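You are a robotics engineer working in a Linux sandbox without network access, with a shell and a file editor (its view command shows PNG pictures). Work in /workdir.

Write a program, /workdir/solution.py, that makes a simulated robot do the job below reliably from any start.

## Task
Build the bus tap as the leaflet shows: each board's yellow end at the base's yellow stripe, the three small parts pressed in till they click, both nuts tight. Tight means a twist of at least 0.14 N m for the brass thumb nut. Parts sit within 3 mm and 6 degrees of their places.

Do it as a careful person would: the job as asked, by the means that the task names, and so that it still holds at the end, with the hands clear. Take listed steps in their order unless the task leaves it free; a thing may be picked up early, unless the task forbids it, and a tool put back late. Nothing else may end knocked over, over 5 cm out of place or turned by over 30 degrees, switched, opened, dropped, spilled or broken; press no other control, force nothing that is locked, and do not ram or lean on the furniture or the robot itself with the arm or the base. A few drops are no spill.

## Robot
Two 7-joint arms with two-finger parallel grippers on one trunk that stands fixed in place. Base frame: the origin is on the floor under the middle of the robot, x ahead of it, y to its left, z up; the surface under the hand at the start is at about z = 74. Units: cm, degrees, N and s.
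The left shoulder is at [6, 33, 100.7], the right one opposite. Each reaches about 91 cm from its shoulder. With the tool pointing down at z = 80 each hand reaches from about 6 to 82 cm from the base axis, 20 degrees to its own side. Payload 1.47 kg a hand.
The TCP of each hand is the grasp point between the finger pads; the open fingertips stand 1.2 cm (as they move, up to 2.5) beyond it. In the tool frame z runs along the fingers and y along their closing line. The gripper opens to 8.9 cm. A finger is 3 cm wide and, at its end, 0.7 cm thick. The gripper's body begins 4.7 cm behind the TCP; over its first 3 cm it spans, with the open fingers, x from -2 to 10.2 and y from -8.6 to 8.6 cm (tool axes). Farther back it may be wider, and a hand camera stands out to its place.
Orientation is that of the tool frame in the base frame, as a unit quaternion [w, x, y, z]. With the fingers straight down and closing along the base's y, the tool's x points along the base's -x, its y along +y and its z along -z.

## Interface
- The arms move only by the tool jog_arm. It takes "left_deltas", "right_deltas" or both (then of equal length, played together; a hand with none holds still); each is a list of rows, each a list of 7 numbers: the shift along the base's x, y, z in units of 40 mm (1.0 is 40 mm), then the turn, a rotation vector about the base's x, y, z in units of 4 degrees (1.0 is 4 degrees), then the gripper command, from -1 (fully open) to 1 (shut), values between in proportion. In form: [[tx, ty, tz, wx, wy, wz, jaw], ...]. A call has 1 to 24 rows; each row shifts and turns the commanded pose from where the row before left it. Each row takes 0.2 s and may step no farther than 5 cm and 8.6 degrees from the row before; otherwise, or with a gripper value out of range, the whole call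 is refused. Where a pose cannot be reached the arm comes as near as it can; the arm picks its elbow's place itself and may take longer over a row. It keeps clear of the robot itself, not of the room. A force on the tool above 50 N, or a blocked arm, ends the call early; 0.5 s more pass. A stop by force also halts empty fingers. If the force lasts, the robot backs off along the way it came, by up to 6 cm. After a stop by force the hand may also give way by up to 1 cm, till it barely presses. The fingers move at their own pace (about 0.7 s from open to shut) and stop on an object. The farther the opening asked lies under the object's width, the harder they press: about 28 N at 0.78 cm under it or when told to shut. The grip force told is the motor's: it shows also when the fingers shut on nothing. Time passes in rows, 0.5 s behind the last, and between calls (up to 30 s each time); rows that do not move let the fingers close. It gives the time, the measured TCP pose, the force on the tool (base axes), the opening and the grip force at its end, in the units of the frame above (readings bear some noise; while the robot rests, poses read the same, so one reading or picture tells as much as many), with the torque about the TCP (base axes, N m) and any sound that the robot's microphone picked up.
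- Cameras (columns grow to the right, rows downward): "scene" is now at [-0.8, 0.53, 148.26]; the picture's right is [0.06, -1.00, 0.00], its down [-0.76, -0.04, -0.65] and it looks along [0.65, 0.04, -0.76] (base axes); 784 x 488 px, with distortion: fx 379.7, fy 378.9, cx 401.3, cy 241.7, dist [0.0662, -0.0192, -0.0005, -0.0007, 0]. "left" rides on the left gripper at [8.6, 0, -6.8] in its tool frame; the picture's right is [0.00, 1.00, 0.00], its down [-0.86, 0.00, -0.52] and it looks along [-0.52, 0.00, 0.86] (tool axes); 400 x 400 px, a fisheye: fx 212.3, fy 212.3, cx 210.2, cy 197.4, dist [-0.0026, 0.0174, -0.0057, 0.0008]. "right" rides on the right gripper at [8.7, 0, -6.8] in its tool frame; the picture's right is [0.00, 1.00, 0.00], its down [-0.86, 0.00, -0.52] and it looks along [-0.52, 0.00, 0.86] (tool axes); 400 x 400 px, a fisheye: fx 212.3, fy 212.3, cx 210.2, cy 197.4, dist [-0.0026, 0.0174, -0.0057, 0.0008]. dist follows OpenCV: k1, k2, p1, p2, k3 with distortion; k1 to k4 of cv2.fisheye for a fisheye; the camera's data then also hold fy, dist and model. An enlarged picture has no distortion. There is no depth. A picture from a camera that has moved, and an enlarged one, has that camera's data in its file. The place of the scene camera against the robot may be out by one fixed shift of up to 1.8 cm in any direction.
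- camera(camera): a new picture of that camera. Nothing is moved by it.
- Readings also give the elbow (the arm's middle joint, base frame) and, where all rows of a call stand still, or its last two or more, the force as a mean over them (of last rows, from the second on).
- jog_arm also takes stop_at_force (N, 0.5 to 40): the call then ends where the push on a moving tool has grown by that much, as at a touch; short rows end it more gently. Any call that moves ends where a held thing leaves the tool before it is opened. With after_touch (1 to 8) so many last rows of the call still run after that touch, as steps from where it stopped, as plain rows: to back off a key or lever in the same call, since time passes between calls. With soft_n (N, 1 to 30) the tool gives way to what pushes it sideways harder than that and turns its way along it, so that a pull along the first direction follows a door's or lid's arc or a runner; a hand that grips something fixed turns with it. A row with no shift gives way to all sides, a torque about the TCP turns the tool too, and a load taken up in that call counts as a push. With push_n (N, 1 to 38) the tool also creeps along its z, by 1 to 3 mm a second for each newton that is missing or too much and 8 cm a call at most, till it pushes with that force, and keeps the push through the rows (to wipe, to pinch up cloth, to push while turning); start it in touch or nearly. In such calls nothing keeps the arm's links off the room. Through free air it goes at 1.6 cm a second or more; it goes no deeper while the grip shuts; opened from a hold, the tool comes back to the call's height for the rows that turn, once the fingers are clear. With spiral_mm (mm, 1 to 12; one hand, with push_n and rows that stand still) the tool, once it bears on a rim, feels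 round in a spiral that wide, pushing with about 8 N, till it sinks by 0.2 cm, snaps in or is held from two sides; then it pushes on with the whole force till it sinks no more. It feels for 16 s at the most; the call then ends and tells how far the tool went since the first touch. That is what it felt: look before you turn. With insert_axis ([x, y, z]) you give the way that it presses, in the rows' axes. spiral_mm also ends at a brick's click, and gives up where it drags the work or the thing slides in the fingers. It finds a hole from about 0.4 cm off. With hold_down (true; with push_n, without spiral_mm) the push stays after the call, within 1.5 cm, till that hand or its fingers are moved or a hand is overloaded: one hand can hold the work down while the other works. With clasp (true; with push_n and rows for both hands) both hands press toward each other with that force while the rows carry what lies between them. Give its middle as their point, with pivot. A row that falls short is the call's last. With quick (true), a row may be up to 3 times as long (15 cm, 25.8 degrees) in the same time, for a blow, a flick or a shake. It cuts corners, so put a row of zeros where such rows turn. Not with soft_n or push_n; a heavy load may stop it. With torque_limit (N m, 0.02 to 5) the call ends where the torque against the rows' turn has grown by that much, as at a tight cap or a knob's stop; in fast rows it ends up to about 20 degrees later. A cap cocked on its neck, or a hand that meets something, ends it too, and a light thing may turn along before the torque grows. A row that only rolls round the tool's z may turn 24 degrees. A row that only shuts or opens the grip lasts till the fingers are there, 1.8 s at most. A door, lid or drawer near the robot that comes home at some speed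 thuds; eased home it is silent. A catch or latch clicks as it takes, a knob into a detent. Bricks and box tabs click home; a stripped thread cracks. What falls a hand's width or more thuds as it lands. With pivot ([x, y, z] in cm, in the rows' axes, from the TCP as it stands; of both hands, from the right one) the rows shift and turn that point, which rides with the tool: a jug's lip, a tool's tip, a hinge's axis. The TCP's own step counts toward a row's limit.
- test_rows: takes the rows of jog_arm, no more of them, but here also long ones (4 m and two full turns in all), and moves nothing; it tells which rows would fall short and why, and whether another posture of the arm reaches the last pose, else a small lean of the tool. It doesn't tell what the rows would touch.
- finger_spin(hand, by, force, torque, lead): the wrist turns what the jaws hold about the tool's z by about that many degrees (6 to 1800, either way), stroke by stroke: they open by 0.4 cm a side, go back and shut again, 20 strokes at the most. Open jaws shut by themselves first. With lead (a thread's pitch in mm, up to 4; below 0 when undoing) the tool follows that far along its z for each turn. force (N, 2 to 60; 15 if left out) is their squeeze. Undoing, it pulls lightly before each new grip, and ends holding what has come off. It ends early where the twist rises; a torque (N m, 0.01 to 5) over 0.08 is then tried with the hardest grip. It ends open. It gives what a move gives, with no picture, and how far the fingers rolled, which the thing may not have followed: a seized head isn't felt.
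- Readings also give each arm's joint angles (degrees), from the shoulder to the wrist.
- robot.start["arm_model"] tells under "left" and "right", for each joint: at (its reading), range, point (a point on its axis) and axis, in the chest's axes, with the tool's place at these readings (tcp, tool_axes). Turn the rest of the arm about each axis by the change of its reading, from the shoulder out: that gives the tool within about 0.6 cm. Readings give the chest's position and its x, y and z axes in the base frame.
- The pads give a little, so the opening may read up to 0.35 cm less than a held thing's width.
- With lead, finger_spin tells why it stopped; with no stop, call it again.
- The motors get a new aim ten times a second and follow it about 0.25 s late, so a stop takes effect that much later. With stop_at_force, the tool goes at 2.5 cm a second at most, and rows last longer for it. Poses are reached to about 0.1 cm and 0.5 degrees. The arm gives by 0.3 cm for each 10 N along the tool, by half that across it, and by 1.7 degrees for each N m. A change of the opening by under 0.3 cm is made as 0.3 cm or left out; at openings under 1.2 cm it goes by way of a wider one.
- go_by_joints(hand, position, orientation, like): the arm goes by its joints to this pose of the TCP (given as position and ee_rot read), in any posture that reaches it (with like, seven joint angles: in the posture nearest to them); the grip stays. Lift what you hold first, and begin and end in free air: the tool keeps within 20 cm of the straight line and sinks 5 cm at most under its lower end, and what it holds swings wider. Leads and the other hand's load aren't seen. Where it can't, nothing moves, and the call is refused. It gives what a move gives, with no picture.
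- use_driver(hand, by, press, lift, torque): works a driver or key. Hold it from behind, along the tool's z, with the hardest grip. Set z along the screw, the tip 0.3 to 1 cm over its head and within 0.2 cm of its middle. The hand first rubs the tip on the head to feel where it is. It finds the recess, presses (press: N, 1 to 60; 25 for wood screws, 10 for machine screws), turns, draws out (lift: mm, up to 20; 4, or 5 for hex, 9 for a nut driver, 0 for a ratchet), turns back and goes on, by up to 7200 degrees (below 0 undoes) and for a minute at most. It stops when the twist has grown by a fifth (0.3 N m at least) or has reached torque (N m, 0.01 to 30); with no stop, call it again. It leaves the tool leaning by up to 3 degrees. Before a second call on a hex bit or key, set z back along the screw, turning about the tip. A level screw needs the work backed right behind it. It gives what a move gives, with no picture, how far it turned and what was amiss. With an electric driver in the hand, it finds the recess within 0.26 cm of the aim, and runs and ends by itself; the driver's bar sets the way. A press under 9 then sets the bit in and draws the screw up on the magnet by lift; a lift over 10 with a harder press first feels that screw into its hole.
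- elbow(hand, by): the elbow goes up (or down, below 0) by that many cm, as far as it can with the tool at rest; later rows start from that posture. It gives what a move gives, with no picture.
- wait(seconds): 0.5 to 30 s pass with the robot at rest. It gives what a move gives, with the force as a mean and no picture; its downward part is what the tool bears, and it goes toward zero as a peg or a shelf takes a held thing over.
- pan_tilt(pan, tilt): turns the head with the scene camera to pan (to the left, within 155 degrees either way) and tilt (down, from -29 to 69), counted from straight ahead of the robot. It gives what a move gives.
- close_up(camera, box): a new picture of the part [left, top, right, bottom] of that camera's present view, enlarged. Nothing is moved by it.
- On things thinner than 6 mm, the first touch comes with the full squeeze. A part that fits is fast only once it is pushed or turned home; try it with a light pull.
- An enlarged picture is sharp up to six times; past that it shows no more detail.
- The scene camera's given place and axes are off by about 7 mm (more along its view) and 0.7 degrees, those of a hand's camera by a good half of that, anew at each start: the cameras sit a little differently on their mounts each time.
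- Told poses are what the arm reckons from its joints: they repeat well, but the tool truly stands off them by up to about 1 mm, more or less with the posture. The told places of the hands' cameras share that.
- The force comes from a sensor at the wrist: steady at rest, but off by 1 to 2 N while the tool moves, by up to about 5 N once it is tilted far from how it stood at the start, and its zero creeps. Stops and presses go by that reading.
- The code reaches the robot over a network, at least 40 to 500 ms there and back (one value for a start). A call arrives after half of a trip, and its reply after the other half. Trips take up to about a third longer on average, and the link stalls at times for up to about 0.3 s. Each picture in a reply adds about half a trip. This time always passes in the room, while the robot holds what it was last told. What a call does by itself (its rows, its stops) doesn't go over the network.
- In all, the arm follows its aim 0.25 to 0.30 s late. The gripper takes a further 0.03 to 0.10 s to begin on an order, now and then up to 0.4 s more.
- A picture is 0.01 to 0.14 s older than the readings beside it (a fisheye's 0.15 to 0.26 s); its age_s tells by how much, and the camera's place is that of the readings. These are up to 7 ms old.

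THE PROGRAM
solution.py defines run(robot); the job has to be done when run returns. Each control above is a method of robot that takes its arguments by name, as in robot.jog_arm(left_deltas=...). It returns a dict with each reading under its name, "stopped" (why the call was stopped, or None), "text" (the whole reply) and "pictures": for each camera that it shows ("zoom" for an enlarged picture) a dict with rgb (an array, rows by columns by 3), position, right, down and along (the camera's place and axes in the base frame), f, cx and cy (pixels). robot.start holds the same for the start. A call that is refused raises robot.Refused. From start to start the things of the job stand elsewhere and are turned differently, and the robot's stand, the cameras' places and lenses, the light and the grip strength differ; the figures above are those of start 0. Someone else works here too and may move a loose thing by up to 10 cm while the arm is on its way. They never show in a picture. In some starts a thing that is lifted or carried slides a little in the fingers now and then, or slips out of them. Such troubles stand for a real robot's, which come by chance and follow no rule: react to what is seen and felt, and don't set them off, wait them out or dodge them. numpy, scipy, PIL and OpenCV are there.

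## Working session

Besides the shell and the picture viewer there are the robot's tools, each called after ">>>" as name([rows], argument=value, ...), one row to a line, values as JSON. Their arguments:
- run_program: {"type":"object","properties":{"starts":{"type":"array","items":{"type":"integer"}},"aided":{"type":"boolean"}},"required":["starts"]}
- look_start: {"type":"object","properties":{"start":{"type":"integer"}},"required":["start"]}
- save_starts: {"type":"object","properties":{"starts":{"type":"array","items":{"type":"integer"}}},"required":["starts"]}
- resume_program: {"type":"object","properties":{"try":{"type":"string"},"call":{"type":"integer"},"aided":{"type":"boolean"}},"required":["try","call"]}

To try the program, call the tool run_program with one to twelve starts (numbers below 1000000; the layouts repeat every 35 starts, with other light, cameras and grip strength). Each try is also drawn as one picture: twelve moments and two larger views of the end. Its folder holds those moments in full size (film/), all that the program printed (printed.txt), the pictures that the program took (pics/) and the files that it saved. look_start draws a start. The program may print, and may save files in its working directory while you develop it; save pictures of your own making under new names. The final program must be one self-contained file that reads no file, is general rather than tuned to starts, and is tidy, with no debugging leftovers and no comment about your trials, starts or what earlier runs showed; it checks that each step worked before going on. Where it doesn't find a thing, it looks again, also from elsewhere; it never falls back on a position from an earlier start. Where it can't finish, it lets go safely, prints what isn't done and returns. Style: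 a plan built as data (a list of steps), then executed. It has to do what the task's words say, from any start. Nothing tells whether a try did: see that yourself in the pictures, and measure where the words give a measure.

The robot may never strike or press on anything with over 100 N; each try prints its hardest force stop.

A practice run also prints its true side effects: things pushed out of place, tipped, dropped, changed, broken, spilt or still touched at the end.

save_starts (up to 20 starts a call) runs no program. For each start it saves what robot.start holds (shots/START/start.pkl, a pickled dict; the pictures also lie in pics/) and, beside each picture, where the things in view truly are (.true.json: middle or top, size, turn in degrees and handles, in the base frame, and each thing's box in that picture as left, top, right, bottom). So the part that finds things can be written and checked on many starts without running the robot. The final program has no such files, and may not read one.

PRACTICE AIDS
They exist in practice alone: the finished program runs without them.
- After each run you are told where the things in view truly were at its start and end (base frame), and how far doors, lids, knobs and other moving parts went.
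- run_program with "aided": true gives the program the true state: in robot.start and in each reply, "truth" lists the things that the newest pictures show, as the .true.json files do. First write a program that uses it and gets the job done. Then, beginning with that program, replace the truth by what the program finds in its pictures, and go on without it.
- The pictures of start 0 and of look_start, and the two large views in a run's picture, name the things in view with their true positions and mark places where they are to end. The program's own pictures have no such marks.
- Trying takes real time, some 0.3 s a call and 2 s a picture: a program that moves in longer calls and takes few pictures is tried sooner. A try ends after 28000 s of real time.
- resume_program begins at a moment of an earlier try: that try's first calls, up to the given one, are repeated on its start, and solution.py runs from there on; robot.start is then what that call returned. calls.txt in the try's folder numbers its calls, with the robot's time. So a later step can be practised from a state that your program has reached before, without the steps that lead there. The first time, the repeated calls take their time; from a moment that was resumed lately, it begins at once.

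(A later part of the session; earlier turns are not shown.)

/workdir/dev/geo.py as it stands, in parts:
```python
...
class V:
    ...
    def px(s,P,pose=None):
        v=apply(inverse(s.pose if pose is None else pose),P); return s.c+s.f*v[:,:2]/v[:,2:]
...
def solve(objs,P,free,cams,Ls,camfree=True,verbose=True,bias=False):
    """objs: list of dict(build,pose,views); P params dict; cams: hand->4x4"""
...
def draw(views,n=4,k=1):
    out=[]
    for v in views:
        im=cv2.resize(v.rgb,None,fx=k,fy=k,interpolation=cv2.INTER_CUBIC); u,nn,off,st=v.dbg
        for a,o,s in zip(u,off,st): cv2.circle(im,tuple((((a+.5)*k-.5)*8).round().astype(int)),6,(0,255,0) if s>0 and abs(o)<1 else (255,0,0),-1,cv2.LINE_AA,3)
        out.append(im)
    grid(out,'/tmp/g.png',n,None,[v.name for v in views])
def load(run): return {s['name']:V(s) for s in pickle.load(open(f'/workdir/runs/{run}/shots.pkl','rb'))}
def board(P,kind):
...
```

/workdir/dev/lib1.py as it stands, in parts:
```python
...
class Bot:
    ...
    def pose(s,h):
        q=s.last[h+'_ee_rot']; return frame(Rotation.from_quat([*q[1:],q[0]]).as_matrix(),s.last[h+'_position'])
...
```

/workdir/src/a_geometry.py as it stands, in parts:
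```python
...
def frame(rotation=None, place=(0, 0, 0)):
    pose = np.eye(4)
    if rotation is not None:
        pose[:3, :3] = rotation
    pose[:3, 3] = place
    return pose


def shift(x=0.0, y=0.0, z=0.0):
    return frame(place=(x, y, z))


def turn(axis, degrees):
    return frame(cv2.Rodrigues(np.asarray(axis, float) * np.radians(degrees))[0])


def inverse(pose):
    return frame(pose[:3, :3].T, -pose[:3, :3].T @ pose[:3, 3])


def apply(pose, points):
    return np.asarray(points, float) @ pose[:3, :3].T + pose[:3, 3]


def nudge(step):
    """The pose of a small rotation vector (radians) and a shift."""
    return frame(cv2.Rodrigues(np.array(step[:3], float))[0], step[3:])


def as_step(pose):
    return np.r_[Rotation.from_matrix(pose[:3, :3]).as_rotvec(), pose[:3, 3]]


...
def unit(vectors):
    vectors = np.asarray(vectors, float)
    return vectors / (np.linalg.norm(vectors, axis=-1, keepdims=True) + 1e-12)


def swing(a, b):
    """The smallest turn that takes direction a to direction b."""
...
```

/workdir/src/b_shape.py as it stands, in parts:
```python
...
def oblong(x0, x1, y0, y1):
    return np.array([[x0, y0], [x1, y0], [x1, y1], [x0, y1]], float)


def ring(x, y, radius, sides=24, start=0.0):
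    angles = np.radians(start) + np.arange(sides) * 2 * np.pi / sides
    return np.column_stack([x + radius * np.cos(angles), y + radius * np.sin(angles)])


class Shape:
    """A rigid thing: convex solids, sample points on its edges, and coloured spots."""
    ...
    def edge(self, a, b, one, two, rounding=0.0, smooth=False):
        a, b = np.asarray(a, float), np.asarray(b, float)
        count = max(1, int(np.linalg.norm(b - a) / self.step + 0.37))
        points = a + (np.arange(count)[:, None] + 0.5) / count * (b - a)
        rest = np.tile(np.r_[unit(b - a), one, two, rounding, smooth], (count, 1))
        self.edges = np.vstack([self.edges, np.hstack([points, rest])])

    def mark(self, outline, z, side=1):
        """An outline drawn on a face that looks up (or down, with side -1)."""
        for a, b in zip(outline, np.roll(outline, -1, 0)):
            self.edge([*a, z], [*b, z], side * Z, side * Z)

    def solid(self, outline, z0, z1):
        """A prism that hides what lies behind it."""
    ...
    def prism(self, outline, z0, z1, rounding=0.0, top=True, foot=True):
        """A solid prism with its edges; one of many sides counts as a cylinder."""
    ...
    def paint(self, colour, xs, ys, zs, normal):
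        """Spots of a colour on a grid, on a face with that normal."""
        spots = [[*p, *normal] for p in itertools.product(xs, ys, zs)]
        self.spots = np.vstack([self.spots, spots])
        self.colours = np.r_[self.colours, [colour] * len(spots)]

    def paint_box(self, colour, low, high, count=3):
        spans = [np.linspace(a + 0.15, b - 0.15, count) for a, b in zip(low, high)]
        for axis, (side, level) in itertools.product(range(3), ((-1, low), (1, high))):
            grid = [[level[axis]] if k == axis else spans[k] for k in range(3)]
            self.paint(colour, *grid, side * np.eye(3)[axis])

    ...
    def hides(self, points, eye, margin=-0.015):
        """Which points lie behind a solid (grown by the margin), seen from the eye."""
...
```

View /tmp/g.png

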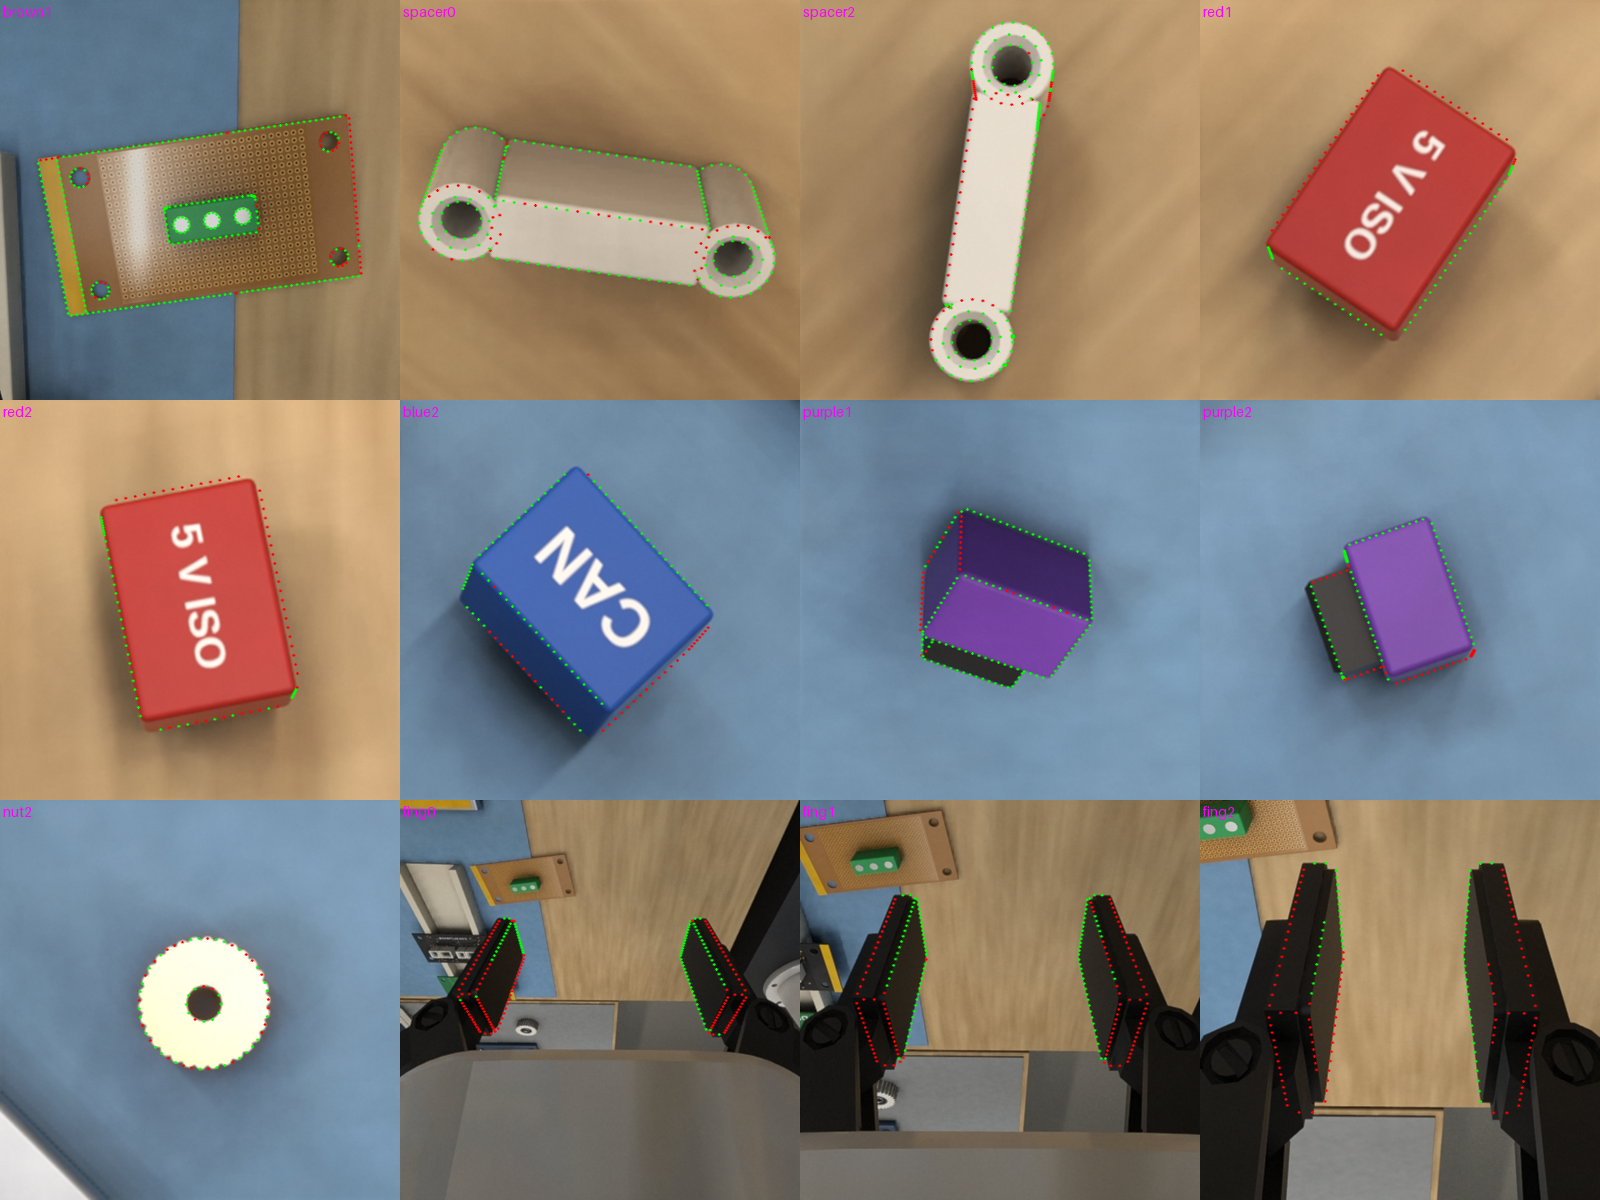

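```bash
cd /workdir; cat > /tmp/m1.py <<'EOF'
exec(open('/workdir/dev/geo.py').read())
P,cams1=pickle.load(open('/tmp/m3.pkl','rb'))
P.update(t=.16,x0=-5.6,x1=5.,hw=2.8,yel=-4.95,px=4.3,py=2.,hr=.32,ml=1.4,mw=1.,m0=-.3,mr=.06)
S=load('005_start0'); sel=lambda *a:[v for n,v in S.items() if n[:-1] in a]
_,cams=pickle.load(open('/tmp/m1.pkl','rb')); cams['right']=np.eye(4)
B=lambda x,y,z,yaw:shift(x,y,z)@turn(Z,yaw)
def split(build,pose,groups): return [dict(build=build,pose=pose.copy(),views=[S[n] for n in g]) for g in groups]
o=split(lambda P:board(P,'black'),B(65.861,34.146,77.033,5.64),[[f'black{i}',f'blackS{i}'] for i in range(4)])+split(lambda P:board(P,'green'),B(64.974,42.996,77.008,5.56),[[f'green{i}',f'greenS{i}'] for i in range(4)])
solve(o,P,[],cams,[6,4,3],camfree=False,verbose=False)
import io,contextlib
def q(*a,**k):
    f=io.StringIO()
    with contextlib.redirect_stdout(f): solve(*a,**k)
    print('\n'.join(f.getvalue().split('\n')[:2]))
q(o,P,'x0 x1 hw yel hr s1 s2 a1 b0 b1 sw sh rim g gl gw gh grim'.split(),cams,[3,3,2,2,2],camfree=False)
# blue on end
from scipy.optimize import least_squares
best=[]
for v in sel('blue'):
    cand=[]
    for sy in(90,-90):
      for yaw in range(0,360,30):
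        ob=dict(build=module,pose=B(79.4,-12.3,75.6,yaw)@turn(Y,sy),views=[v])
        try: solve([ob],P,[],cams,[25,20,15,10,6,4],camfree=False,verbose=False)
        except Exception: continue
        u,n,off,st=v.dbg; cand.append((np.mean((abs(off)<1.5)&(st>6)),sy,yaw,ob))
    cand.sort(key=lambda c:-c[0]); print([(round(c[0],2),c[1],c[2]) for c in cand[:3]]); best.append(cand[0][3])
q(best,P,'m0 n0 n1 n2 n3 nw nz nc'.split(),cams,[15,12,8,6,4,3,3],camfree=False)
draw(sel('blue'),3)
S=load('008_start1'); cams=cams1
out=[]
for nm,pose in(('red',B(42.217,-2.855,75.058,-79.11)),('blue',B(57.356,-13.762,75.188,177.89))):
    o=split(module,pose,[[f'{nm}{i}'] for i in range(4)]); solve(o,P,[],cams,[8,6,4,3],camfree=False,verbose=False)
    acc=0
    for ob in o:
        v=ob['views'][0]; x,y=np.meshgrid(np.arange(-1.39,1.4,.02),-np.arange(-.99,1,.02)); u=v.px(apply(ob['pose'],np.stack([x,y,0*x+1],-1).reshape(-1,3))).reshape(*x.shape,2).astype(np.float32)
        acc=acc+cv2.remap(v.img,u[...,0],u[...,1],cv2.INTER_LINEAR)/4
    m=acc.min(2); m=(m-np.median(m))/(m.max()-np.median(m)); small=cv2.resize(m,(35,25),interpolation=cv2.INTER_AREA)
    print('\n'.join(''.join('#' if a>.42 else '.' for a in r) for r in small[6:19]))
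EOF
time python3 /tmp/m1.py
```

```text
black0:0.22 blackS0:0.11 black1:0.17 blackS1:0.13 black2:0.14 blackS2:0.12 black3:0.14 blackS3:0.11 green0:0.31 greenS0:0.15 green1:0.33 greenS1:0.16 green2:0.32 greenS2:0.16 green3:0.13 greenS3:0.38
{'x0': -5.673, 'x1': 5.028, 'hw': 2.819, 'yel': -4.995, 'hr': 0.31, 's1': -1.803, 's2': 1.63, 'a1': 0.312, 'b0': 0.31, 'b1': 1.477, 'sw': 0.643, 'sh': 1.013, 'rim': 0.144, 'g': 1.492, 'gl': 1.063, 'gw': 0.641, 'gh': 0.981, 'grim': 0.14}
[(np.float64(0.68), 90, 30), (np.float64(0.53), -90, 330), (np.float64(0.53), -90, 210)]
[(np.float64(0.62), 90, 30), (np.float64(0.56), 90, 0), (np.float64(0.5), -90, 210)]
[(np.float64(0.56), 90, 30), (np.float64(0.49), -90, 210), (np.float64(0.47), -90, 180)]
blue0:0.29 blue1:0.39 blue2:0.29
{'m0': -0.269, 'n0': -1.089, 'n1': -0.045, 'n2': 0.621, 'n3': 1.164, 'nw': 0.353, 'nz': -0.973, 'nc': 0.073}
...................................
...................................
...................................
...................................
......###..##.##..#.###..###.......
......##....#.#...#.##..#..##......
......#.#...###...#..####...#......
......#.#...###...#.#.####.##......
......##.....#....#..##..###.......
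...................................
...................................
...................................
...................................
...................................
...................................
........###......#....#....#.......
......#######...###...##...#.......
......##...##..####...###..#.......
......##.......####...###..#.......
......##.......##.##..######.......
......##......######..#..###.......
......##...##.#######.#..###.......
.......#####..##...##.#...##.......
........###........................
...................................
...................................
real	0m6.241s
user	0m7.145s
sys	0m0.284s
```

View /tmp/g.png

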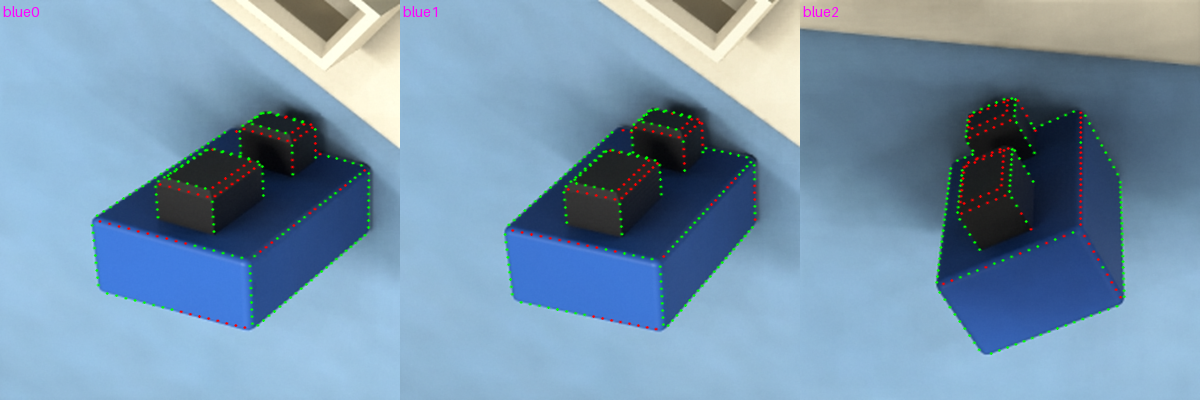

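```bash
cd /workdir; cat > /tmp/col.py <<'EOF'
import pickle,json,numpy as np,cv2
from collections import defaultdict
def hsv(c): return cv2.cvtColor(np.float32(c).reshape(1,1,3)/255,cv2.COLOR_RGB2HSV)[0,0]
def proj(p,X):
    v=(np.array(X)-p['position'])@np.array([p['right'],p['down'],p['along']]).T
    return np.array([p['cx']+p['f']*v[0]/v[2],p['cy']+p['f']*v[1]/v[2]])
D=defaultdict(list);W=[]
for s in range(35):
    st=pickle.load(open(f'shots/{s}/start.pkl','rb')); p=st['pictures']['scene']; im=p['rgb'].astype(float)
    th=json.load(open(f'shots/{s}/pics/000_scene.true.json'))['things']
    H=cv2.cvtColor(np.float32(im/255),cv2.COLOR_RGB2HSV)
    top=im[60:220,250:550].reshape(-1,3); Ht=H[60:220,250:550].reshape(-1,3)
    m=(Ht[:,1]<.25); v=np.percentile(Ht[m,2],[70,95]); m&=(Ht[:,2]>v[0])&(Ht[:,2]<=v[1]); white=np.median(top[m],0)
    W.append(white); g=white.mean()/white
    for bal,tag in((1,'raw'),(g,'bal')):
        I=im*bal; H=cv2.cvtColor(np.float32(I/255),cv2.COLOR_RGB2HSV)
        R=H[200:330,250:550].reshape(-1,3)
        for n,(a,b) in dict(mat=(190,240),wood=(15,50)).items():
            m=(R[:,0]>a)&(R[:,0]<b)&(R[:,1]>.15); D[n,tag].append(np.median(R[m],0))
        for t in th:
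            if 'box' not in t or t['name'].split()[0] not in('red','blue','purple','brass','white','brown','green','teal'): continue
            l,u,r,d=t['box']; c=H[u:d+1,l:r+1].reshape(-1,3); n=t['name'].split()[0]
            h0=dict(red=0,blue=220,purple=275,brass=42,brown=28,green=135,teal=188,white=0)[n]
            dh=(c[:,0]-h0+180)%360-180
            if n=='white': k=np.argsort(-c[:,2]*(1-c[:,1]))[:8]; D[n,tag].append(np.median(c[k],0)); continue
            k=np.argsort(-(c[:,1]*np.sqrt(c[:,2]))*(abs(dh)<25))[:max(5,len(c)//5)]
            D[n,tag].append([h0+np.median(dh[k]),*np.median(c[k,1:],0)])
np.set_printoptions(precision=2,suppress=True,linewidth=200)
W=np.array(W); print('white',W.min(0),W.max(0),(W/W.mean(1,keepdims=True)).min(0),(W/W.mean(1,keepdims=True)).max(0))
for k in sorted(D): a=np.array(D[k]); print(k,*[np.percentile(a[:,i],[3,50,97]) for i in range(3)])
print([ (round(pickle.load(open(f'shots/{s}/start.pkl','rb'))['pictures']['scene']['f']),round(pickle.load(open(f'shots/{s}/start.pkl','rb'))['pictures']['left']['f'])) for s in range(35)])
a=np.array([[*pickle.load(open(f'shots/{s}/start.pkl','rb'))['head pan, tilt'],*pickle.load(open(f'shots/{s}/start.pkl','rb'))['chest position'],*pickle.load(open(f'shots/{s}/start.pkl','rb'))['left_position'],*pickle.load(open(f'shots/{s}/start.pkl','rb'))['right_position']] for s in range(35)]); print(a.min(0),a.max(0))
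EOF
python3 /tmp/col.py
```

```text
white [179. 187. 184.] [255. 255. 254.] [0.97 0.99 0.91] [1.07 1.03 1.02]
('blue', 'bal') [218.43 220.62 222.92] [0.58 0.65 0.73] [0.38 0.66 0.77]
('blue', 'raw') [217.39 220.   222.32] [0.56 0.64 0.76] [0.38 0.62 0.75]
('brass', 'bal') [36.64 41.56 43.03] [0.5  0.57 0.62] [0.48 0.6  0.8 ]
('brass', 'raw') [36.58 40.49 43.77] [0.51 0.59 0.64] [0.47 0.62 0.8 ]
('brown', 'bal') [31.01 33.67 34.65] [0.44 0.58 0.6 ] [0.63 0.75 0.85]
('brown', 'raw') [30.62 33.19 35.09] [0.47 0.59 0.63] [0.62 0.79 0.87]
('green', 'bal') [135.29 141.52 143.74] [0.5  0.57 0.6 ] [0.42 0.53 0.65]
('green', 'raw') [131.   139.2  143.58] [0.48 0.56 0.6 ] [0.42 0.54 0.65]
('mat', 'bal') [209.04 210.87 212.31] [0.34 0.38 0.41] [0.65 0.81 0.91]
('mat', 'raw') [202.92 208.85 211.76] [0.28 0.35 0.41] [0.64 0.77 0.89]
('purple', 'bal') [259.61 263.58 267.86] [0.51 0.56 0.6 ] [0.48 0.7  0.82]
('purple', 'raw') [259.74 266.32 276.06] [0.49 0.54 0.58] [0.47 0.68 0.82]
('red', 'bal') [-1.36  0.42  4.67] [0.58 0.63 0.68] [0.56 0.69 0.8 ]
('red', 'raw') [-0.56  2.33  5.16] [0.59 0.65 0.69] [0.58 0.72 0.84]
('teal', 'bal') [179.44 187.01 189.47] [0.52 0.68 0.72] [0.29 0.42 0.52]
('teal', 'raw') [172.87 183.97 188.99] [0.5  0.66 0.72] [0.29 0.41 0.51]
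('white', 'bal') [ 38.62 200.6  244.64] [0.   0.03 0.11] [0.78 0.98 1.04]
('white', 'raw') [  0.   60.  199.8] [0.   0.02 0.1 ] [0.76 0.98 1.  ]
('wood', 'bal') [33.1  35.36 37.38] [0.31 0.33 0.37] [0.69 0.81 0.93]
('wood', 'raw') [32.44 34.65 39.26] [0.32 0.37 0.42] [0.69 0.83 0.93]
[(380, 212), (300, 212), (376, 212), (396, 212), (396, 212), (300, 212), (351, 212), (363, 212), (338, 212), (396, 212), (341, 212), (361, 212), (291, 212), (382, 212), (298, 212), (395, 212), (403, 212), (349, 212), (312, 212), (378, 212), (341, 212), (394, 212), (358, 212), (343, 212), (307, 212), (300, 212), (344, 212), (348, 212), (366, 212), (391, 212), (297, 212), (403, 212), (392, 212), (406, 212), (403, 212)]
[ -6.4   46.9   -0.02  -0.02 100.68  35.74   7.07 100.29  35.94 -33.54 100.37] [ 17.9   57.8    0.02   0.02 100.72  54.21  32.62 110.9   48.48  -7.36 110.81]
```

```bash
cd /workdir; cat > src/c_parts.py <<'EOF'
# ---------------------------------------------------------------- the kit

PLATE, STANDOFF, BOARD, SPACER = 1.0, 0.6, 0.16, 2.4      # thicknesses and heights
POST_X, POST_Y = 4.3, 2.0
TALL_POST, SHORT_POST = 7.0, 6.4
POSTS = list(itertools.product((-POST_X, POST_X), (-POST_Y, POST_Y)))
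SOCKET_TOP = 0.98                                         # over a board's underside

# The lettering on a module reads from its long nose to its short one.
LETTERING = {
    "red": """......###..##.##..#.###..###.......
              ......##....#.#...#.##..#..##......
              ......#.#...###...#..####...#......
              ......#.#...###...#.#.####.##......
              ......##.....#....#..##..###.......""",
    "blue": """........###......#....#....#.......
               ......#######...###...##...#.......
               ......##...##..####...###..#.......
               ......##.......####...###..#.......
               ......##.......##.##..######.......
               ......##......######..#..###.......
               ......##...##.#######.#..###.......
               .......#####..##...##.#...##.......
               ........###........................""",
}


def base_shape():
    """The origin lies on the plate, between the posts; the yellow stripe is at -x."""
    shape = Shape(0.25)
    shape.solid(oblong(-7.45, 7.45, -4.45, 4.45), -PLATE, 0)
    shape.mark(oblong(-7.33, 7.33, -4.34, 4.34), 0)
    shape.mark(oblong(-7.31, -5.78, -3.99, 3.99), 0)
    for x, y in POSTS:
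        top, taper, tip = (TALL_POST, 0.1, 0.154) if x * y > 0 else (SHORT_POST, 0.4, 0.09)
        shape.prism(ring(x, y, 0.517, 6, 30), 0, STANDOFF)
        shape.prism(ring(x, y, 0.238, 16), STANDOFF, top - taper, top=False, foot=False)
        shape.mark(ring(x, y, tip, 8), top)
    shape.paint("yellow", [-6.9, -6.2], np.linspace(-3.6, 3.6, 10), [0], Z)
    shape.paint("grey", np.linspace(-3, 6.8, 6), np.linspace(-3, 3.9, 5), [0], Z)
    return shape


def board_shape(colour):
    """The origin lies on the underside, between the holes; the yellow end is at -x."""
    shape = Shape(0.2)
    shape.prism(oblong(-5.62, 5.0, -2.8, 2.8), 0, BOARD)
    shape.edge([-4.97, -2.8, BOARD], [-4.97, 2.8, BOARD], Z, Z)
    for x, y in POSTS:
        shape.mark(ring(x, y, 0.315, 12), BOARD)
    shape.paint("yellow", [-5.3], np.linspace(-2.5, 2.5, 12), [BOARD], Z)
    shape.paint(colour, [-4.6, -3.6, 3.7, 4.6], [-1.2, -0.4, 0.4, 1.2], [BOARD], Z)
    shape.paint(colour, np.linspace(-3, 3, 6), [-2.55, 2.55], [BOARD], Z)
    if colour == "dark":
        for x in (-1.79, 1.62):
            shape.prism(oblong(x - 1.42, x + 1.47, -0.64, 0.64), BOARD, SOCKET_TOP, foot=False)
            shape.mark(oblong(x - 1.28, x + 0.15, -0.5, 0.5), SOCKET_TOP)
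            shape.mark(oblong(x + 0.47, x + 1.33, -0.5, 0.5), SOCKET_TOP)
            shape.paint("white", x + np.linspace(-1.3, 1.3, 4), [-0.55, 0.55], [SOCKET_TOP], Z)
    elif colour == "green":
        shape.prism(oblong(0.43, 2.55, -0.64, 0.64), BOARD, SOCKET_TOP)
        shape.mark(oblong(0.57, 2.41, -0.5, 0.5), SOCKET_TOP)
        shape.paint("dark", np.linspace(0.6, 2.4, 4), [-0.45, 0.45], [SOCKET_TOP], Z)
    else:
        shape.prism(oblong(-1.48, 1.48, -0.56, 0.56), BOARD, 1.5)
        for x in (-1, 0, 1):
            shape.mark(ring(x, 0, 0.26, 8), 1.5)
        shape.paint("green", np.linspace(-1.3, 1.3, 6), [-0.4, 0.4], [1.5], Z)
    return shape


def plug_shape(colour, length, width, noses):
    shape = Shape(length / 22)
    low, high = [-length / 2, -width / 2, -0.3], [length / 2, width / 2, 1.0]
    shape.prism(oblong(low[0], high[0], low[1], high[1]), -0.3, 1.0, rounding=0.06)
    shape.paint_box(colour, low, high)
    for x0, x1 in noses:
        shape.prism(oblong(x0, x1, -0.36, 0.36), -1.0, -0.3, top=False, rounding=0.03)
        shape.paint_box("dark", [x0, -0.36, -1.0], [x1, 0.36, -0.3], 2)
    return shape


def spacer_shape():
    shape = Shape(0.15)
    top = SPACER / 2
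    for y in (-POST_Y, POST_Y):
        shape.prism(ring(0, y, 0.59), -top, top)
        for side in (-1, 1):
            shape.mark(ring(0, y, 0.428, 12), side * top, side)
            shape.paint("dark", [-0.1, 0.1], [y - 0.1, y + 0.1], [side * top], side * Z)
    shape.prism(oblong(-0.47, 0.47, -1.55, 1.55), -top, top, rounding=0.05)
    edges = shape.edges
    shape.edges = edges[(abs(abs(edges[:, 1]) - 1.5) > 0.11) | (abs(edges[:, 0]) > 0.38)]
    shape.paint_box("white", [-0.47, -1.4, -top], [0.47, 1.4, top], 4)
    return shape


def nut_shape():
    shape = Shape(0.15)
    shape.prism(ring(0, 0, 1.03), -0.7, 0.7)
    for side in (-1, 1):
        shape.mark(ring(0, 0, 0.28, 12), 0.7 * side, side)
        shape.paint("brass", [-0.55, 0.55], [-0.55, 0, 0.55], [0.7 * side], side * Z)
        shape.paint("dark", [-0.06, 0.06], [-0.06, 0.06], [0.7 * side], side * Z)
    for x, y in ring(0, 0, 1.03, 8):
        shape.paint("brass", [x], [y], [0.3], unit([x, y, 0]))
    return shape


@dataclass(eq=False)
class Kind:
    """A kind of part."""
    name: str
    shape: Shape
    colour: str                      # what it is noticed by
    rests: tuple = (Z,)              # which of its axes may point up when it lies about
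    twins: tuple = (np.eye(4),)      # turns that leave it looking the same
    grips: tuple = ()                # (closing axis, low corner, high corner) of what pads may hold

    def __post_init__(self):
        self.size = np.ptp(self.shape.corners, axis=0).max()

    def height(self, up):
        """How high its origin is when it rests with that axis up."""
        return -(self.shape.corners @ up).min()


def plug_kind(name, colour, length, width, noses, twins=(np.eye(4),)):
    low, high = [-length / 2, -width / 2, -0.3], [length / 2, width / 2, 1.0]
    return Kind(name, plug_shape(colour, length, width, noses), colour, (Z, Y, -Y, X, -X, -Z), twins,
                ((Y, low, high), (X, low, high), (Z, [*low[:2], -1.0], high)))


EDGES = (Y, [-3.0, -2.8, 0], [3.0, 2.8, BOARD])
TERMINAL = ([-1.48, -0.56, BOARD], [1.48, 0.56, 1.5])
MODULE_NOSES = ((-1.1, -0.04), (0.62, 1.17))
HALF_TURNS = tuple(turn(axis, 180) for axis in (X, Y, Z))

BASE = Kind("base", base_shape(), "yellow")
BLACK = Kind("black board", board_shape("dark"), "yellow", grips=(EDGES,))
GREEN = Kind("green board", board_shape("green"), "green", grips=(EDGES,))
BROWN = Kind("brown board", board_shape("brown"), "green", grips=((Y, *TERMINAL), (X, *TERMINAL)))
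BLUE = plug_kind("blue module", "blue", 2.8, 2.0, MODULE_NOSES)
RED = plug_kind("red module", "red", 2.8, 2.0, MODULE_NOSES)
PURPLE = plug_kind("purple plug", "purple", 2.0, 1.3, ((-0.72, 0.72),), (np.eye(4), turn(Z, 180)))
BAR = Kind("spacer", spacer_shape(), "white", (Z, X), (np.eye(4), *HALF_TURNS),
           ((X, [-0.47, -1.5, -1.2], [0.47, 1.5, 1.2]), (Y, [-0.2, -2.59, -1.2], [0.2, 2.59, 1.2])))
NUT = Kind("nut", nut_shape(), "brass", (Z, X), (np.eye(4), turn(X, 180)),
           ((Y, [-0.3, -1.03, -0.7], [0.3, 1.03, 0.7]),))


EOF
cat > src/d_vision.py <<'EOF'
# ---------------------------------------------------------------- vision

# hue, how far it may be off, least saturation
HUES = {"red": (1, 14, 0.45), "blue": (221, 12, 0.5), "purple": (272, 26, 0.33),
        "yellow": (44, 10, 0.47), "brass": (43, 12, 0.47), "brown": (29, 11, 0.47),
        "green": (134, 17, 0.3), "teal": (185, 13, 0.45)}
BINS = 8


def ramp(value, low, high):
    return np.clip((value - low) / (high - low), 0, 1)


def orthonormal(matrix):
    left, _, right = np.linalg.svd(matrix)
    return left @ right


def told_pose(picture):
    axes = np.column_stack([picture["right"], picture["down"], picture["along"]])
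    return frame(orthonormal(axes), picture["position"])


class View:
    """An undistorted picture, with the pose of its camera and what stood in its way."""

    def __init__(self, rgb, focal, centre, told, correction, screen=None, level=None):
        self.rgb, self.focal, self.centre = rgb, focal, np.asarray(centre, float)
        self.told, self.correction, self.screen = told, correction, screen
        self.size = np.array(rgb.shape[1::-1])
        self.smooth = cv2.GaussianBlur(rgb.astype(np.float32), (0, 0), 0.7)
        self.hsv = cv2.cvtColor(self.smooth / 255, cv2.COLOR_RGB2HSV)
        self.level = level or float(np.percentile(self.hsv[::4, ::4, 2], 70))
        self.tints = {}

    @property
    def pose(self):
        return self.told @ self.correction

    @property
    def eye(self):
        return self.pose[:3, 3]

    def project(self, points):
        local = apply(inverse(self.pose), points)
        return self.centre + self.focal * local[..., :2] / np.maximum(local[..., 2:], 0.1)

    def on_level(self, pixels, z):
        """Where the rays through these pixels meet the height z."""
        flat = (np.asarray(pixels, float) - self.centre) / self.focal
        rays = np.concatenate([flat, np.ones_like(flat[..., :1])], -1) @ self.pose[:3, :3].T
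        return self.eye + rays * (z - self.eye[2]) / np.minimum(rays[..., 2:], -0.05)

    def scale(self, point):
        """Pixels per cm at that point."""
        return self.focal / max(apply(inverse(self.pose), point)[2], 1.0)

    def inside(self, pixels, margin=0):
        return ((pixels >= margin) & (pixels <= self.size - 1 - margin)).all(-1)

    def patch(self, point, radius, scale):
        """The part round a point, resampled to that many pixels per cm."""
        factor, half = scale / self.scale(point), int(radius * scale)
        offset = half - factor * self.project(point)
        rgb = cv2.GaussianBlur(self.rgb, (0, 0), 0.4 / factor) if factor < 0.8 else self.rgb
        rgb = cv2.warpAffine(rgb, np.c_[factor * np.eye(2), offset], (2 * half + 1, 2 * half + 1),
                             borderMode=cv2.BORDER_REPLICATE)
        return View(rgb, self.focal * factor, self.centre * factor + offset, self.told,
                    self.correction, self.screen, self.level)

    def tint(self, colour):
        """For each pixel, from 0 to 1, how well it has that colour."""
        if colour not in self.tints:
            hue, saturation, value = np.moveaxis(self.hsv, -1, 0)
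            value = value / self.level
            if colour == "dark":
                match = ramp(value, 0.62, 0.42) * ramp(saturation * value, 0.3, 0.2)
            elif colour == "white":
                match = ramp(saturation, 0.27, 0.18) * ramp(value, 0.7, 0.95)
            elif colour == "grey":
                match = ramp(saturation, 0.27, 0.18) * ramp(value, 0.3, 0.45)
            else:
                middle, width, least = HUES[colour]
                match = (ramp(abs((hue - middle + 180) % 360 - 180), 1.3 * width, 0.7 * width)
                         * ramp(saturation, least - 0.05, least + 0.05) * ramp(value, 0.08, 0.16))
            self.tints[colour] = match.astype(np.float32)
        return self.tints[colour]

    def sample(self, image, pixels):
        pixels = np.atleast_2d(pixels).astype(np.float32)
        grid = pixels if pixels.ndim == 3 else pixels[None]
        values = cv2.remap(image, grid[..., 0], grid[..., 1], cv2.INTER_LINEAR,
                           borderMode=cv2.BORDER_REPLICATE)
        return values if pixels.ndim == 3 else values[0]

    def sees(self, points, pixels, margin=3):
        seen = self.inside(pixels, margin)
        if self.screen is not None and seen.any():
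            seen[seen] = ~self.screen.hides(points[seen], self.eye, 0.06)
        return seen

    def outline(self, shape, pose):
        """A shape's visible edge points (its own frame), their pixels and the normals there."""
        points, tangents = shape.outline(apply(inverse(pose), self.eye))
        world = apply(pose, points)
        pixels = self.project(world)
        along = self.project(apply(pose, points + 0.01 * tangents)) - pixels
        seen = self.sees(world, pixels) & (np.linalg.norm(along, axis=1) > 0.002 * self.scale(pose[:3, 3]))
        return points[seen], pixels[seen], unit(along[seen, ::-1] * [1, -1])

    def spots(self, shape, pose):
        """The pixels, colours and weights of a shape's visible spots; each colour weighs alike."""
        eye, points = apply(inverse(pose), self.eye), shape.spots[:, :3]
        facing = (unit(eye - points) * shape.spots[:, 3:]).sum(1)
        world = apply(pose, points)
        pixels = self.project(world)
        seen = (facing > 0.25) & ~shape.hides(points, eye, -0.04) & self.sees(world, pixels, 0)
        colours, weights = shape.colours[seen], facing[seen] ** 2
        for colour in set(colours):
            weights[colours == colour] /= max(weights[colours == colour].sum(), 2.0)
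        return pixels[seen], colours, weights / max(weights.sum(), 1e-6)


class Match:
    """A shape's edge points, each paired with the nearest clear edge in a view."""

    def __init__(self, view, shape, pose, reach):
        self.view = view
        self.points, pixels, self.normals = view.outline(shape, pose)
        self.offsets = self.weights = np.zeros(len(pixels))
        if len(pixels):
            self.offsets, strength = self.nearest_edges(pixels, reach)
            self.weights = np.minimum(strength / 20, 1)
        self.found = pixels + self.offsets[:, None] * self.normals

    def nearest_edges(self, pixels, reach):
        steps = np.arange(-int(reach) - 2, int(reach) + 2.1)
        lines = pixels[:, None] + steps[:, None] * self.normals[:, None]
        aside = 1.2 * (self.normals[:, ::-1] * [1, -1])[:, None]
        profile = sum(self.view.sample(self.view.smooth, lines + k * aside) for k in (-1, 0, 1)) / 3
        slope = np.linalg.norm(profile[:, 2:] - profile[:, :-2], axis=2) / 2
        before, here, after = slope[:, :-2], slope[:, 1:-1], slope[:, 2:]
        peaks = (here >= before) & (here > after) & (here > 3)
        merit = peaks * np.sqrt(here) * np.exp(-2 * (steps[2:-2] / reach) ** 2)
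        best = np.arange(len(pixels)), merit.argmax(1)
        a, b, c = before[best], here[best], after[best]
        offsets = steps[2:-2][best[1]] + 0.5 * (a - c) / np.minimum(a - 2 * b + c, -1e-6)
        return np.where(peaks[best], offsets, reach), b * peaks[best]

    def misses(self, pose):
        """The pixel errors at a pose, and their slopes for nudges of the part and the camera."""
        view = self.view
        relative = inverse(view.pose) @ pose
        local = apply(relative, self.points)
        flat = local[:, :2] / local[:, 2:]
        errors = ((self.found - view.centre - view.focal * flat) * self.normals).sum(1)
        pull = view.focal / local[:, 2:] * np.c_[self.normals, -(self.normals * flat).sum(1)]
        own = pull @ relative[:3, :3]
        return errors, np.c_[np.cross(self.points, own), own], -np.c_[np.cross(local, pull), pull]


def leeway(pose, place=(9, 9, 9), angle=(60, 60, 60), axes=np.eye(3)):
    """A belief in a pose, within so many cm along and degrees about the given axes."""
    change = np.kron(np.eye(2), axes.T @ pose[:3, :3])
    return pose, change.T @ np.diag(np.r_[np.radians(angle), place] ** -2.0) @ change


def fit(shape, pose, views, belief=None, reach=0.3):
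    """Refine a pose, which is right to within the reach (cm), by the edges in the views."""
    expected, firmness = belief or leeway(pose, (1, 1, 1), (20, 20, 20))
    scales = [view.scale(pose[:3, 3]) for view in views]
    for share in (1, 0.7, 0.45, 0.3, 0.15, 0):
        reaches = [max(2.5, share * reach * scale) for scale in scales]
        matches = [Match(view, shape, pose, pixels) for view, pixels in zip(views, reaches)]
        for softness in (0.6, 0.4, 0.25):
            normal, push = firmness.copy(), -firmness @ as_step(inverse(expected) @ pose)
            for match, pixels in zip(matches, reaches):
                errors, slopes, _ = match.misses(pose)
                weights = 0.5 * match.weights / (1 + (errors / (softness * pixels)) ** 2)
                normal += slopes.T @ (slopes * weights[:, None])
                push += slopes.T @ (errors * weights)
            pose = pose @ nudge(np.linalg.solve(normal, push))
    return pose


def support(shape, pose, views, slack=1.2):
    """How well, from 0 to 1, the views bear out a shape's edges and its colours at a pose."""
    edges, colours = [], []
    for view in views:
        match = Match(view, shape, pose, 3 * slack)
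        pixels, names, weights = view.spots(shape, pose)
        if len(match.points) < 12 or not len(pixels):
            return 0.0, 0.0
        edges.append(np.mean(ramp(match.weights, 0.1, 0.3) / (1 + (match.offsets / slack) ** 4)))
        colours.append(sum(view.sample(view.tint(name), pixels[names == name]) @ weights[names == name]
                           for name in set(names)))
    return float(np.mean(edges)), float(np.mean(colours))


def edge_maps(view):
    """For each direction, how clear an edge that way lies at or beside each pixel."""
    dx, dy = (cv2.Sobel(view.smooth, cv2.CV_32F, *order) / 8 for order in ((1, 0), (0, 1)))
    xx, xy, yy = (dx * dx).sum(2), (dx * dy).sum(2), (dy * dy).sum(2)
    clear, angle = ramp(np.sqrt(xx + yy), 3, 18), 0.5 * np.arctan2(2 * xy, xx - yy)
    maps = [(clear * np.cos(angle - np.pi * k / BINS) ** 6).astype(np.float32) for k in range(BINS)]
    return [0.5 * (image + cv2.dilate(image, np.ones((3, 3), np.uint8))) for image in maps]


def slide(view, shape, poses, spread):
    """Slide each pose level, by up to the spread, to where it matches best; the best first."""
    centre, size = poses[0][:3, 3], np.linalg.norm(shape.corners, axis=1).max()
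    scale = np.clip(24 / size, 5.5, 16)
    patch = view.patch(centre, size + spread + 1.5, scale)
    reach, names = int(np.ceil(spread * scale)), sorted(set(shape.colours))
    maps = np.pad(np.stack(edge_maps(patch) + [patch.tint(name) for name in names]),
                  ((0, 0), (reach, reach), (reach, reach)))
    windows = np.lib.stride_tricks.sliding_window_view(maps, (2 * reach + 1,) * 2, (1, 2))
    results = []
    for pose in poses:
        _, pixels, normals = patch.outline(shape, pose)
        dots, colours, weights = patch.spots(shape, pose)
        if len(pixels) < 12 or not len(dots):
            continue
        stride = 1 + len(pixels) // 120
        pixels, normals = pixels[::stride], normals[::stride]
        bins = np.rint(np.arctan2(normals[:, 1], normals[:, 0]) * BINS / np.pi).astype(int) % BINS
        layers = np.r_[bins, BINS + np.searchsorted(names, colours)]
        columns, rows = np.rint(np.vstack([pixels, dots])).astype(int).T
        weights = np.r_[np.full(len(bins), 0.6 / len(bins)), 0.4 * weights].astype(np.float32)
        score = np.tensordot(weights, windows[layers, rows, columns], 1)
        offset = np.array(np.unravel_index(score.argmax(), score.shape)[::-1]) - reach
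        moved = pose.copy()
        moved[:3, 3] = patch.on_level(patch.project(pose[:3, 3]) + offset, pose[2, 3])
        results.append((float(score.max()), moved))
    return sorted(results, key=lambda result: -result[0])


def lettering(kind, pose, views):
    """How much better a module's top reads the right way round than the wrong way."""
    rows = np.array([[letter == "#" for letter in row] for row in LETTERING[kind.colour].split()], float)
    rows = np.pad(rows, ((2, 2), (0, 0)))
    down, across = (np.indices(rows.shape) - (np.array(rows.shape)[:, None, None] - 1) / 2) * 0.08
    points = apply(pose, np.dstack([across, -down, np.ones_like(down)]))
    lead = 0.0
    for view in views:
        if unit(view.eye - pose[:3, 3]) @ pose[:3, 2] > 0.3:
            seen = view.sample(view.smooth, view.project(points)).min(2)
            ways = [np.corrcoef(seen.ravel() + 1e-6 * across.ravel(), way.ravel())[0, 1]
                    for way in (rows, rows[::-1, ::-1])]
            lead += ways[0] - ways[1]
    return lead


EOF
cat > /tmp/t1.py <<'EOF'
import pickle,time,sys
for f in 'a_geometry b_shape c_parts d_vision'.split(): exec(open(f'/workdir/src/{f}.py').read())
S={s['name']:s for s in pickle.load(open('/workdir/runs/008_start1/shots.pkl','rb'))}
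def V(n):
    p=S[n]['pic']; return View(p['rgb'],p['f'],(p['cx'],p['cy']),told_pose(p),np.eye(4))
np.set_printoptions(precision=2,suppress=True)
for n,k,c in(('base0',BASE,(54,-1)),('base6',BASE,(55,0)),('brown1',BROWN,(47,14)),('red0',RED,(42,-3)),('blue0',BLUE,(57,-14)),('blue2',BLUE,(57,-14)),('purple0',PURPLE,(58,-21)),('purple2',PURPLE,(58,-21)),('spacer0',BAR,(36,-24)),('spacer2',BAR,(36,-24)),('nut0',NUT,(62,-5)),('nut2',NUT,(62,-5))):
    v=V(n); t=time.time()
    poses=[shift(*c,74.15+k.height(up))@turn(Z,yaw)@swing(up,Z) for up in k.rests for yaw in range(0,360,10)]
    r=slide(v,k.shape,poses,1.5); t1=time.time()-t
    print(n,round(t1,2),end=' ')
    for sc,p in r[:3]:
        t=time.time(); p=fit(k.shape,p,[v],leeway(p,(1,1,.1),(3,3,20))); t=time.time()-t
        print(f'| {sc:.2f}',p[:3,3],p[2,:3].round(1),round(np.degrees(np.arctan2(p[1,0],p[0,0]))),np.array(support(k.shape,p,[v])),round(lettering(k,p,[v]),2) if k.colour in LETTERING else '',end='')
    print(round(t,2))
EOF
OPENBLAS_NUM_THREADS=1 python3 /tmp/t1.py
```

```text
base0 0.07 | 0.90 [54.21 -1.05 75.07] [-0. -0.  1.] -90 [0.9  0.98] | 0.65 [54.2  -1.06 75.07] [0. 0. 1.] 90 [0.83 0.42] | 0.63 [53.72 -1.28 75.15] [ 0. -0.  1.] -97 [0.31 0.88] 0.02
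base6 0.06 | 0.86 [53.74 -0.94 75.11] [ 0. -0.  1.] -90 [0.97 0.97] | 0.64 [53.74 -0.95 75.12] [-0.  0.  1.] 90 [0.89 0.44] | 0.59 [53.88 -1.1  75.23] [0. 0. 1.] -96 [0.33 0.85] 0.02
brown1 0.04 | 0.81 [46.62 14.7  73.94] [0. 0. 1.] -172 [0.91 0.88] | 0.63 [46.61 14.7  73.93] [-0. -0.  1.] 8 [0.8  0.55] | 0.59 [46.55 14.71 74.11] [0.1 0.  1. ] -178 [0.27 0.75] 0.01
red0 0.16 | 0.91 [42.13 -2.93 75.  ] [-0.  0.  1.] -79 [0.98 1.  ] 0.45| 0.91 [42.13 -2.93 75.  ] [ 0. -0.  1.] 101 [0.98 1.  ] -0.45| 0.76 [42.13 -2.93 75.  ] [ 0. -0.  1.] 101 [0.98 1.  ] -0.450.01
blue0 0.19 | 0.84 [ 57.41 -13.54  75.14] [-0.  0.  1.] -2 [0.88 0.92] -0.43| 0.83 [ 57.43 -13.55  75.16] [-0. -0.  1.] 178 [0.88 0.87] 0.52| 0.72 [ 57.41 -13.54  75.14] [-0.  0.  1.] -2 [0.88 0.92] -0.430.01
blue2 0.16 | 0.90 [ 57.11 -13.67  75.02] [-0. -0.  1.] -1 [0.88 0.93] -0.54| 0.90 [ 57.11 -13.67  75.02] [0. 0. 1.] 179 [0.88 0.93] 0.54| 0.77 [ 57.11 -13.67  75.02] [0. 0. 1.] 179 [0.88 0.93] 0.540.01
purple0 0.16 | 0.84 [ 57.82 -21.03  74.75] [0. 1. 0.] 154 [0.86 0.99] | 0.84 [ 57.82 -21.03  74.75] [-0. -1.  0.] -26 [0.86 0.99] | 0.83 [ 58.2  -20.73  74.88] [ 0. -0.  1.] -25 [0.57 0.9 ] 0.01
purple2 0.14 | 0.92 [ 57.8  -20.94  75.14] [-0. -0.  1.] -26 [0.71 1.  ] | 0.92 [ 57.8  -20.94  75.14] [0. 0. 1.] 154 [0.71 1.  ] | 0.90 [ 57.55 -21.15  74.8 ] [ 0.1  1.  -0. ] 154 [0.69 1.  ] 0.01
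spacer0 0.06 | 0.71 [ 35.61 -24.14  75.37] [0. 0. 1.] 36 [0.76 0.86] | 0.68 [ 35.61 -24.14  75.37] [-0. -0.  1.] -144 [0.76 0.86] | 0.62 [ 35.61 -24.14  75.37] [0. 0. 1.] 36 [0.76 0.86] 0.01
spacer2 0.06 | 0.86 [ 35.44 -24.4   75.45] [-0. -0.  1.] 36 [0.67 1.  ] | 0.86 [ 35.44 -24.4   75.45] [0. 0. 1.] -144 [0.67 1.  ] | 0.76 [ 35.43 -24.35  75.37] [0. 0. 1.] 36 [0.82 1.  ] 0.01
nut0 0.06 | 0.94 [61.96 -5.13 74.86] [-0.  0.  1.] -149 [0.62 0.99] | 0.94 [61.97 -5.14 74.84] [ 0. -0.  1.] 32 [0.63 0.99] | 0.94 [61.95 -5.13 74.87] [-0. -0.  1.] 121 [0.6  0.99] 0.01
nut2 0.05 | 0.78 [62.03 -4.83 74.95] [ 0. -0.  1.] 60 [0.62 0.5 ] | 0.78 [62.03 -4.83 74.95] [0. 0. 1.] 0 [0.62 0.5 ] | 0.78 [62.03 -4.83 74.95] [0. 0. 1.] 30 [0.62 0.5 ] 0.01
```

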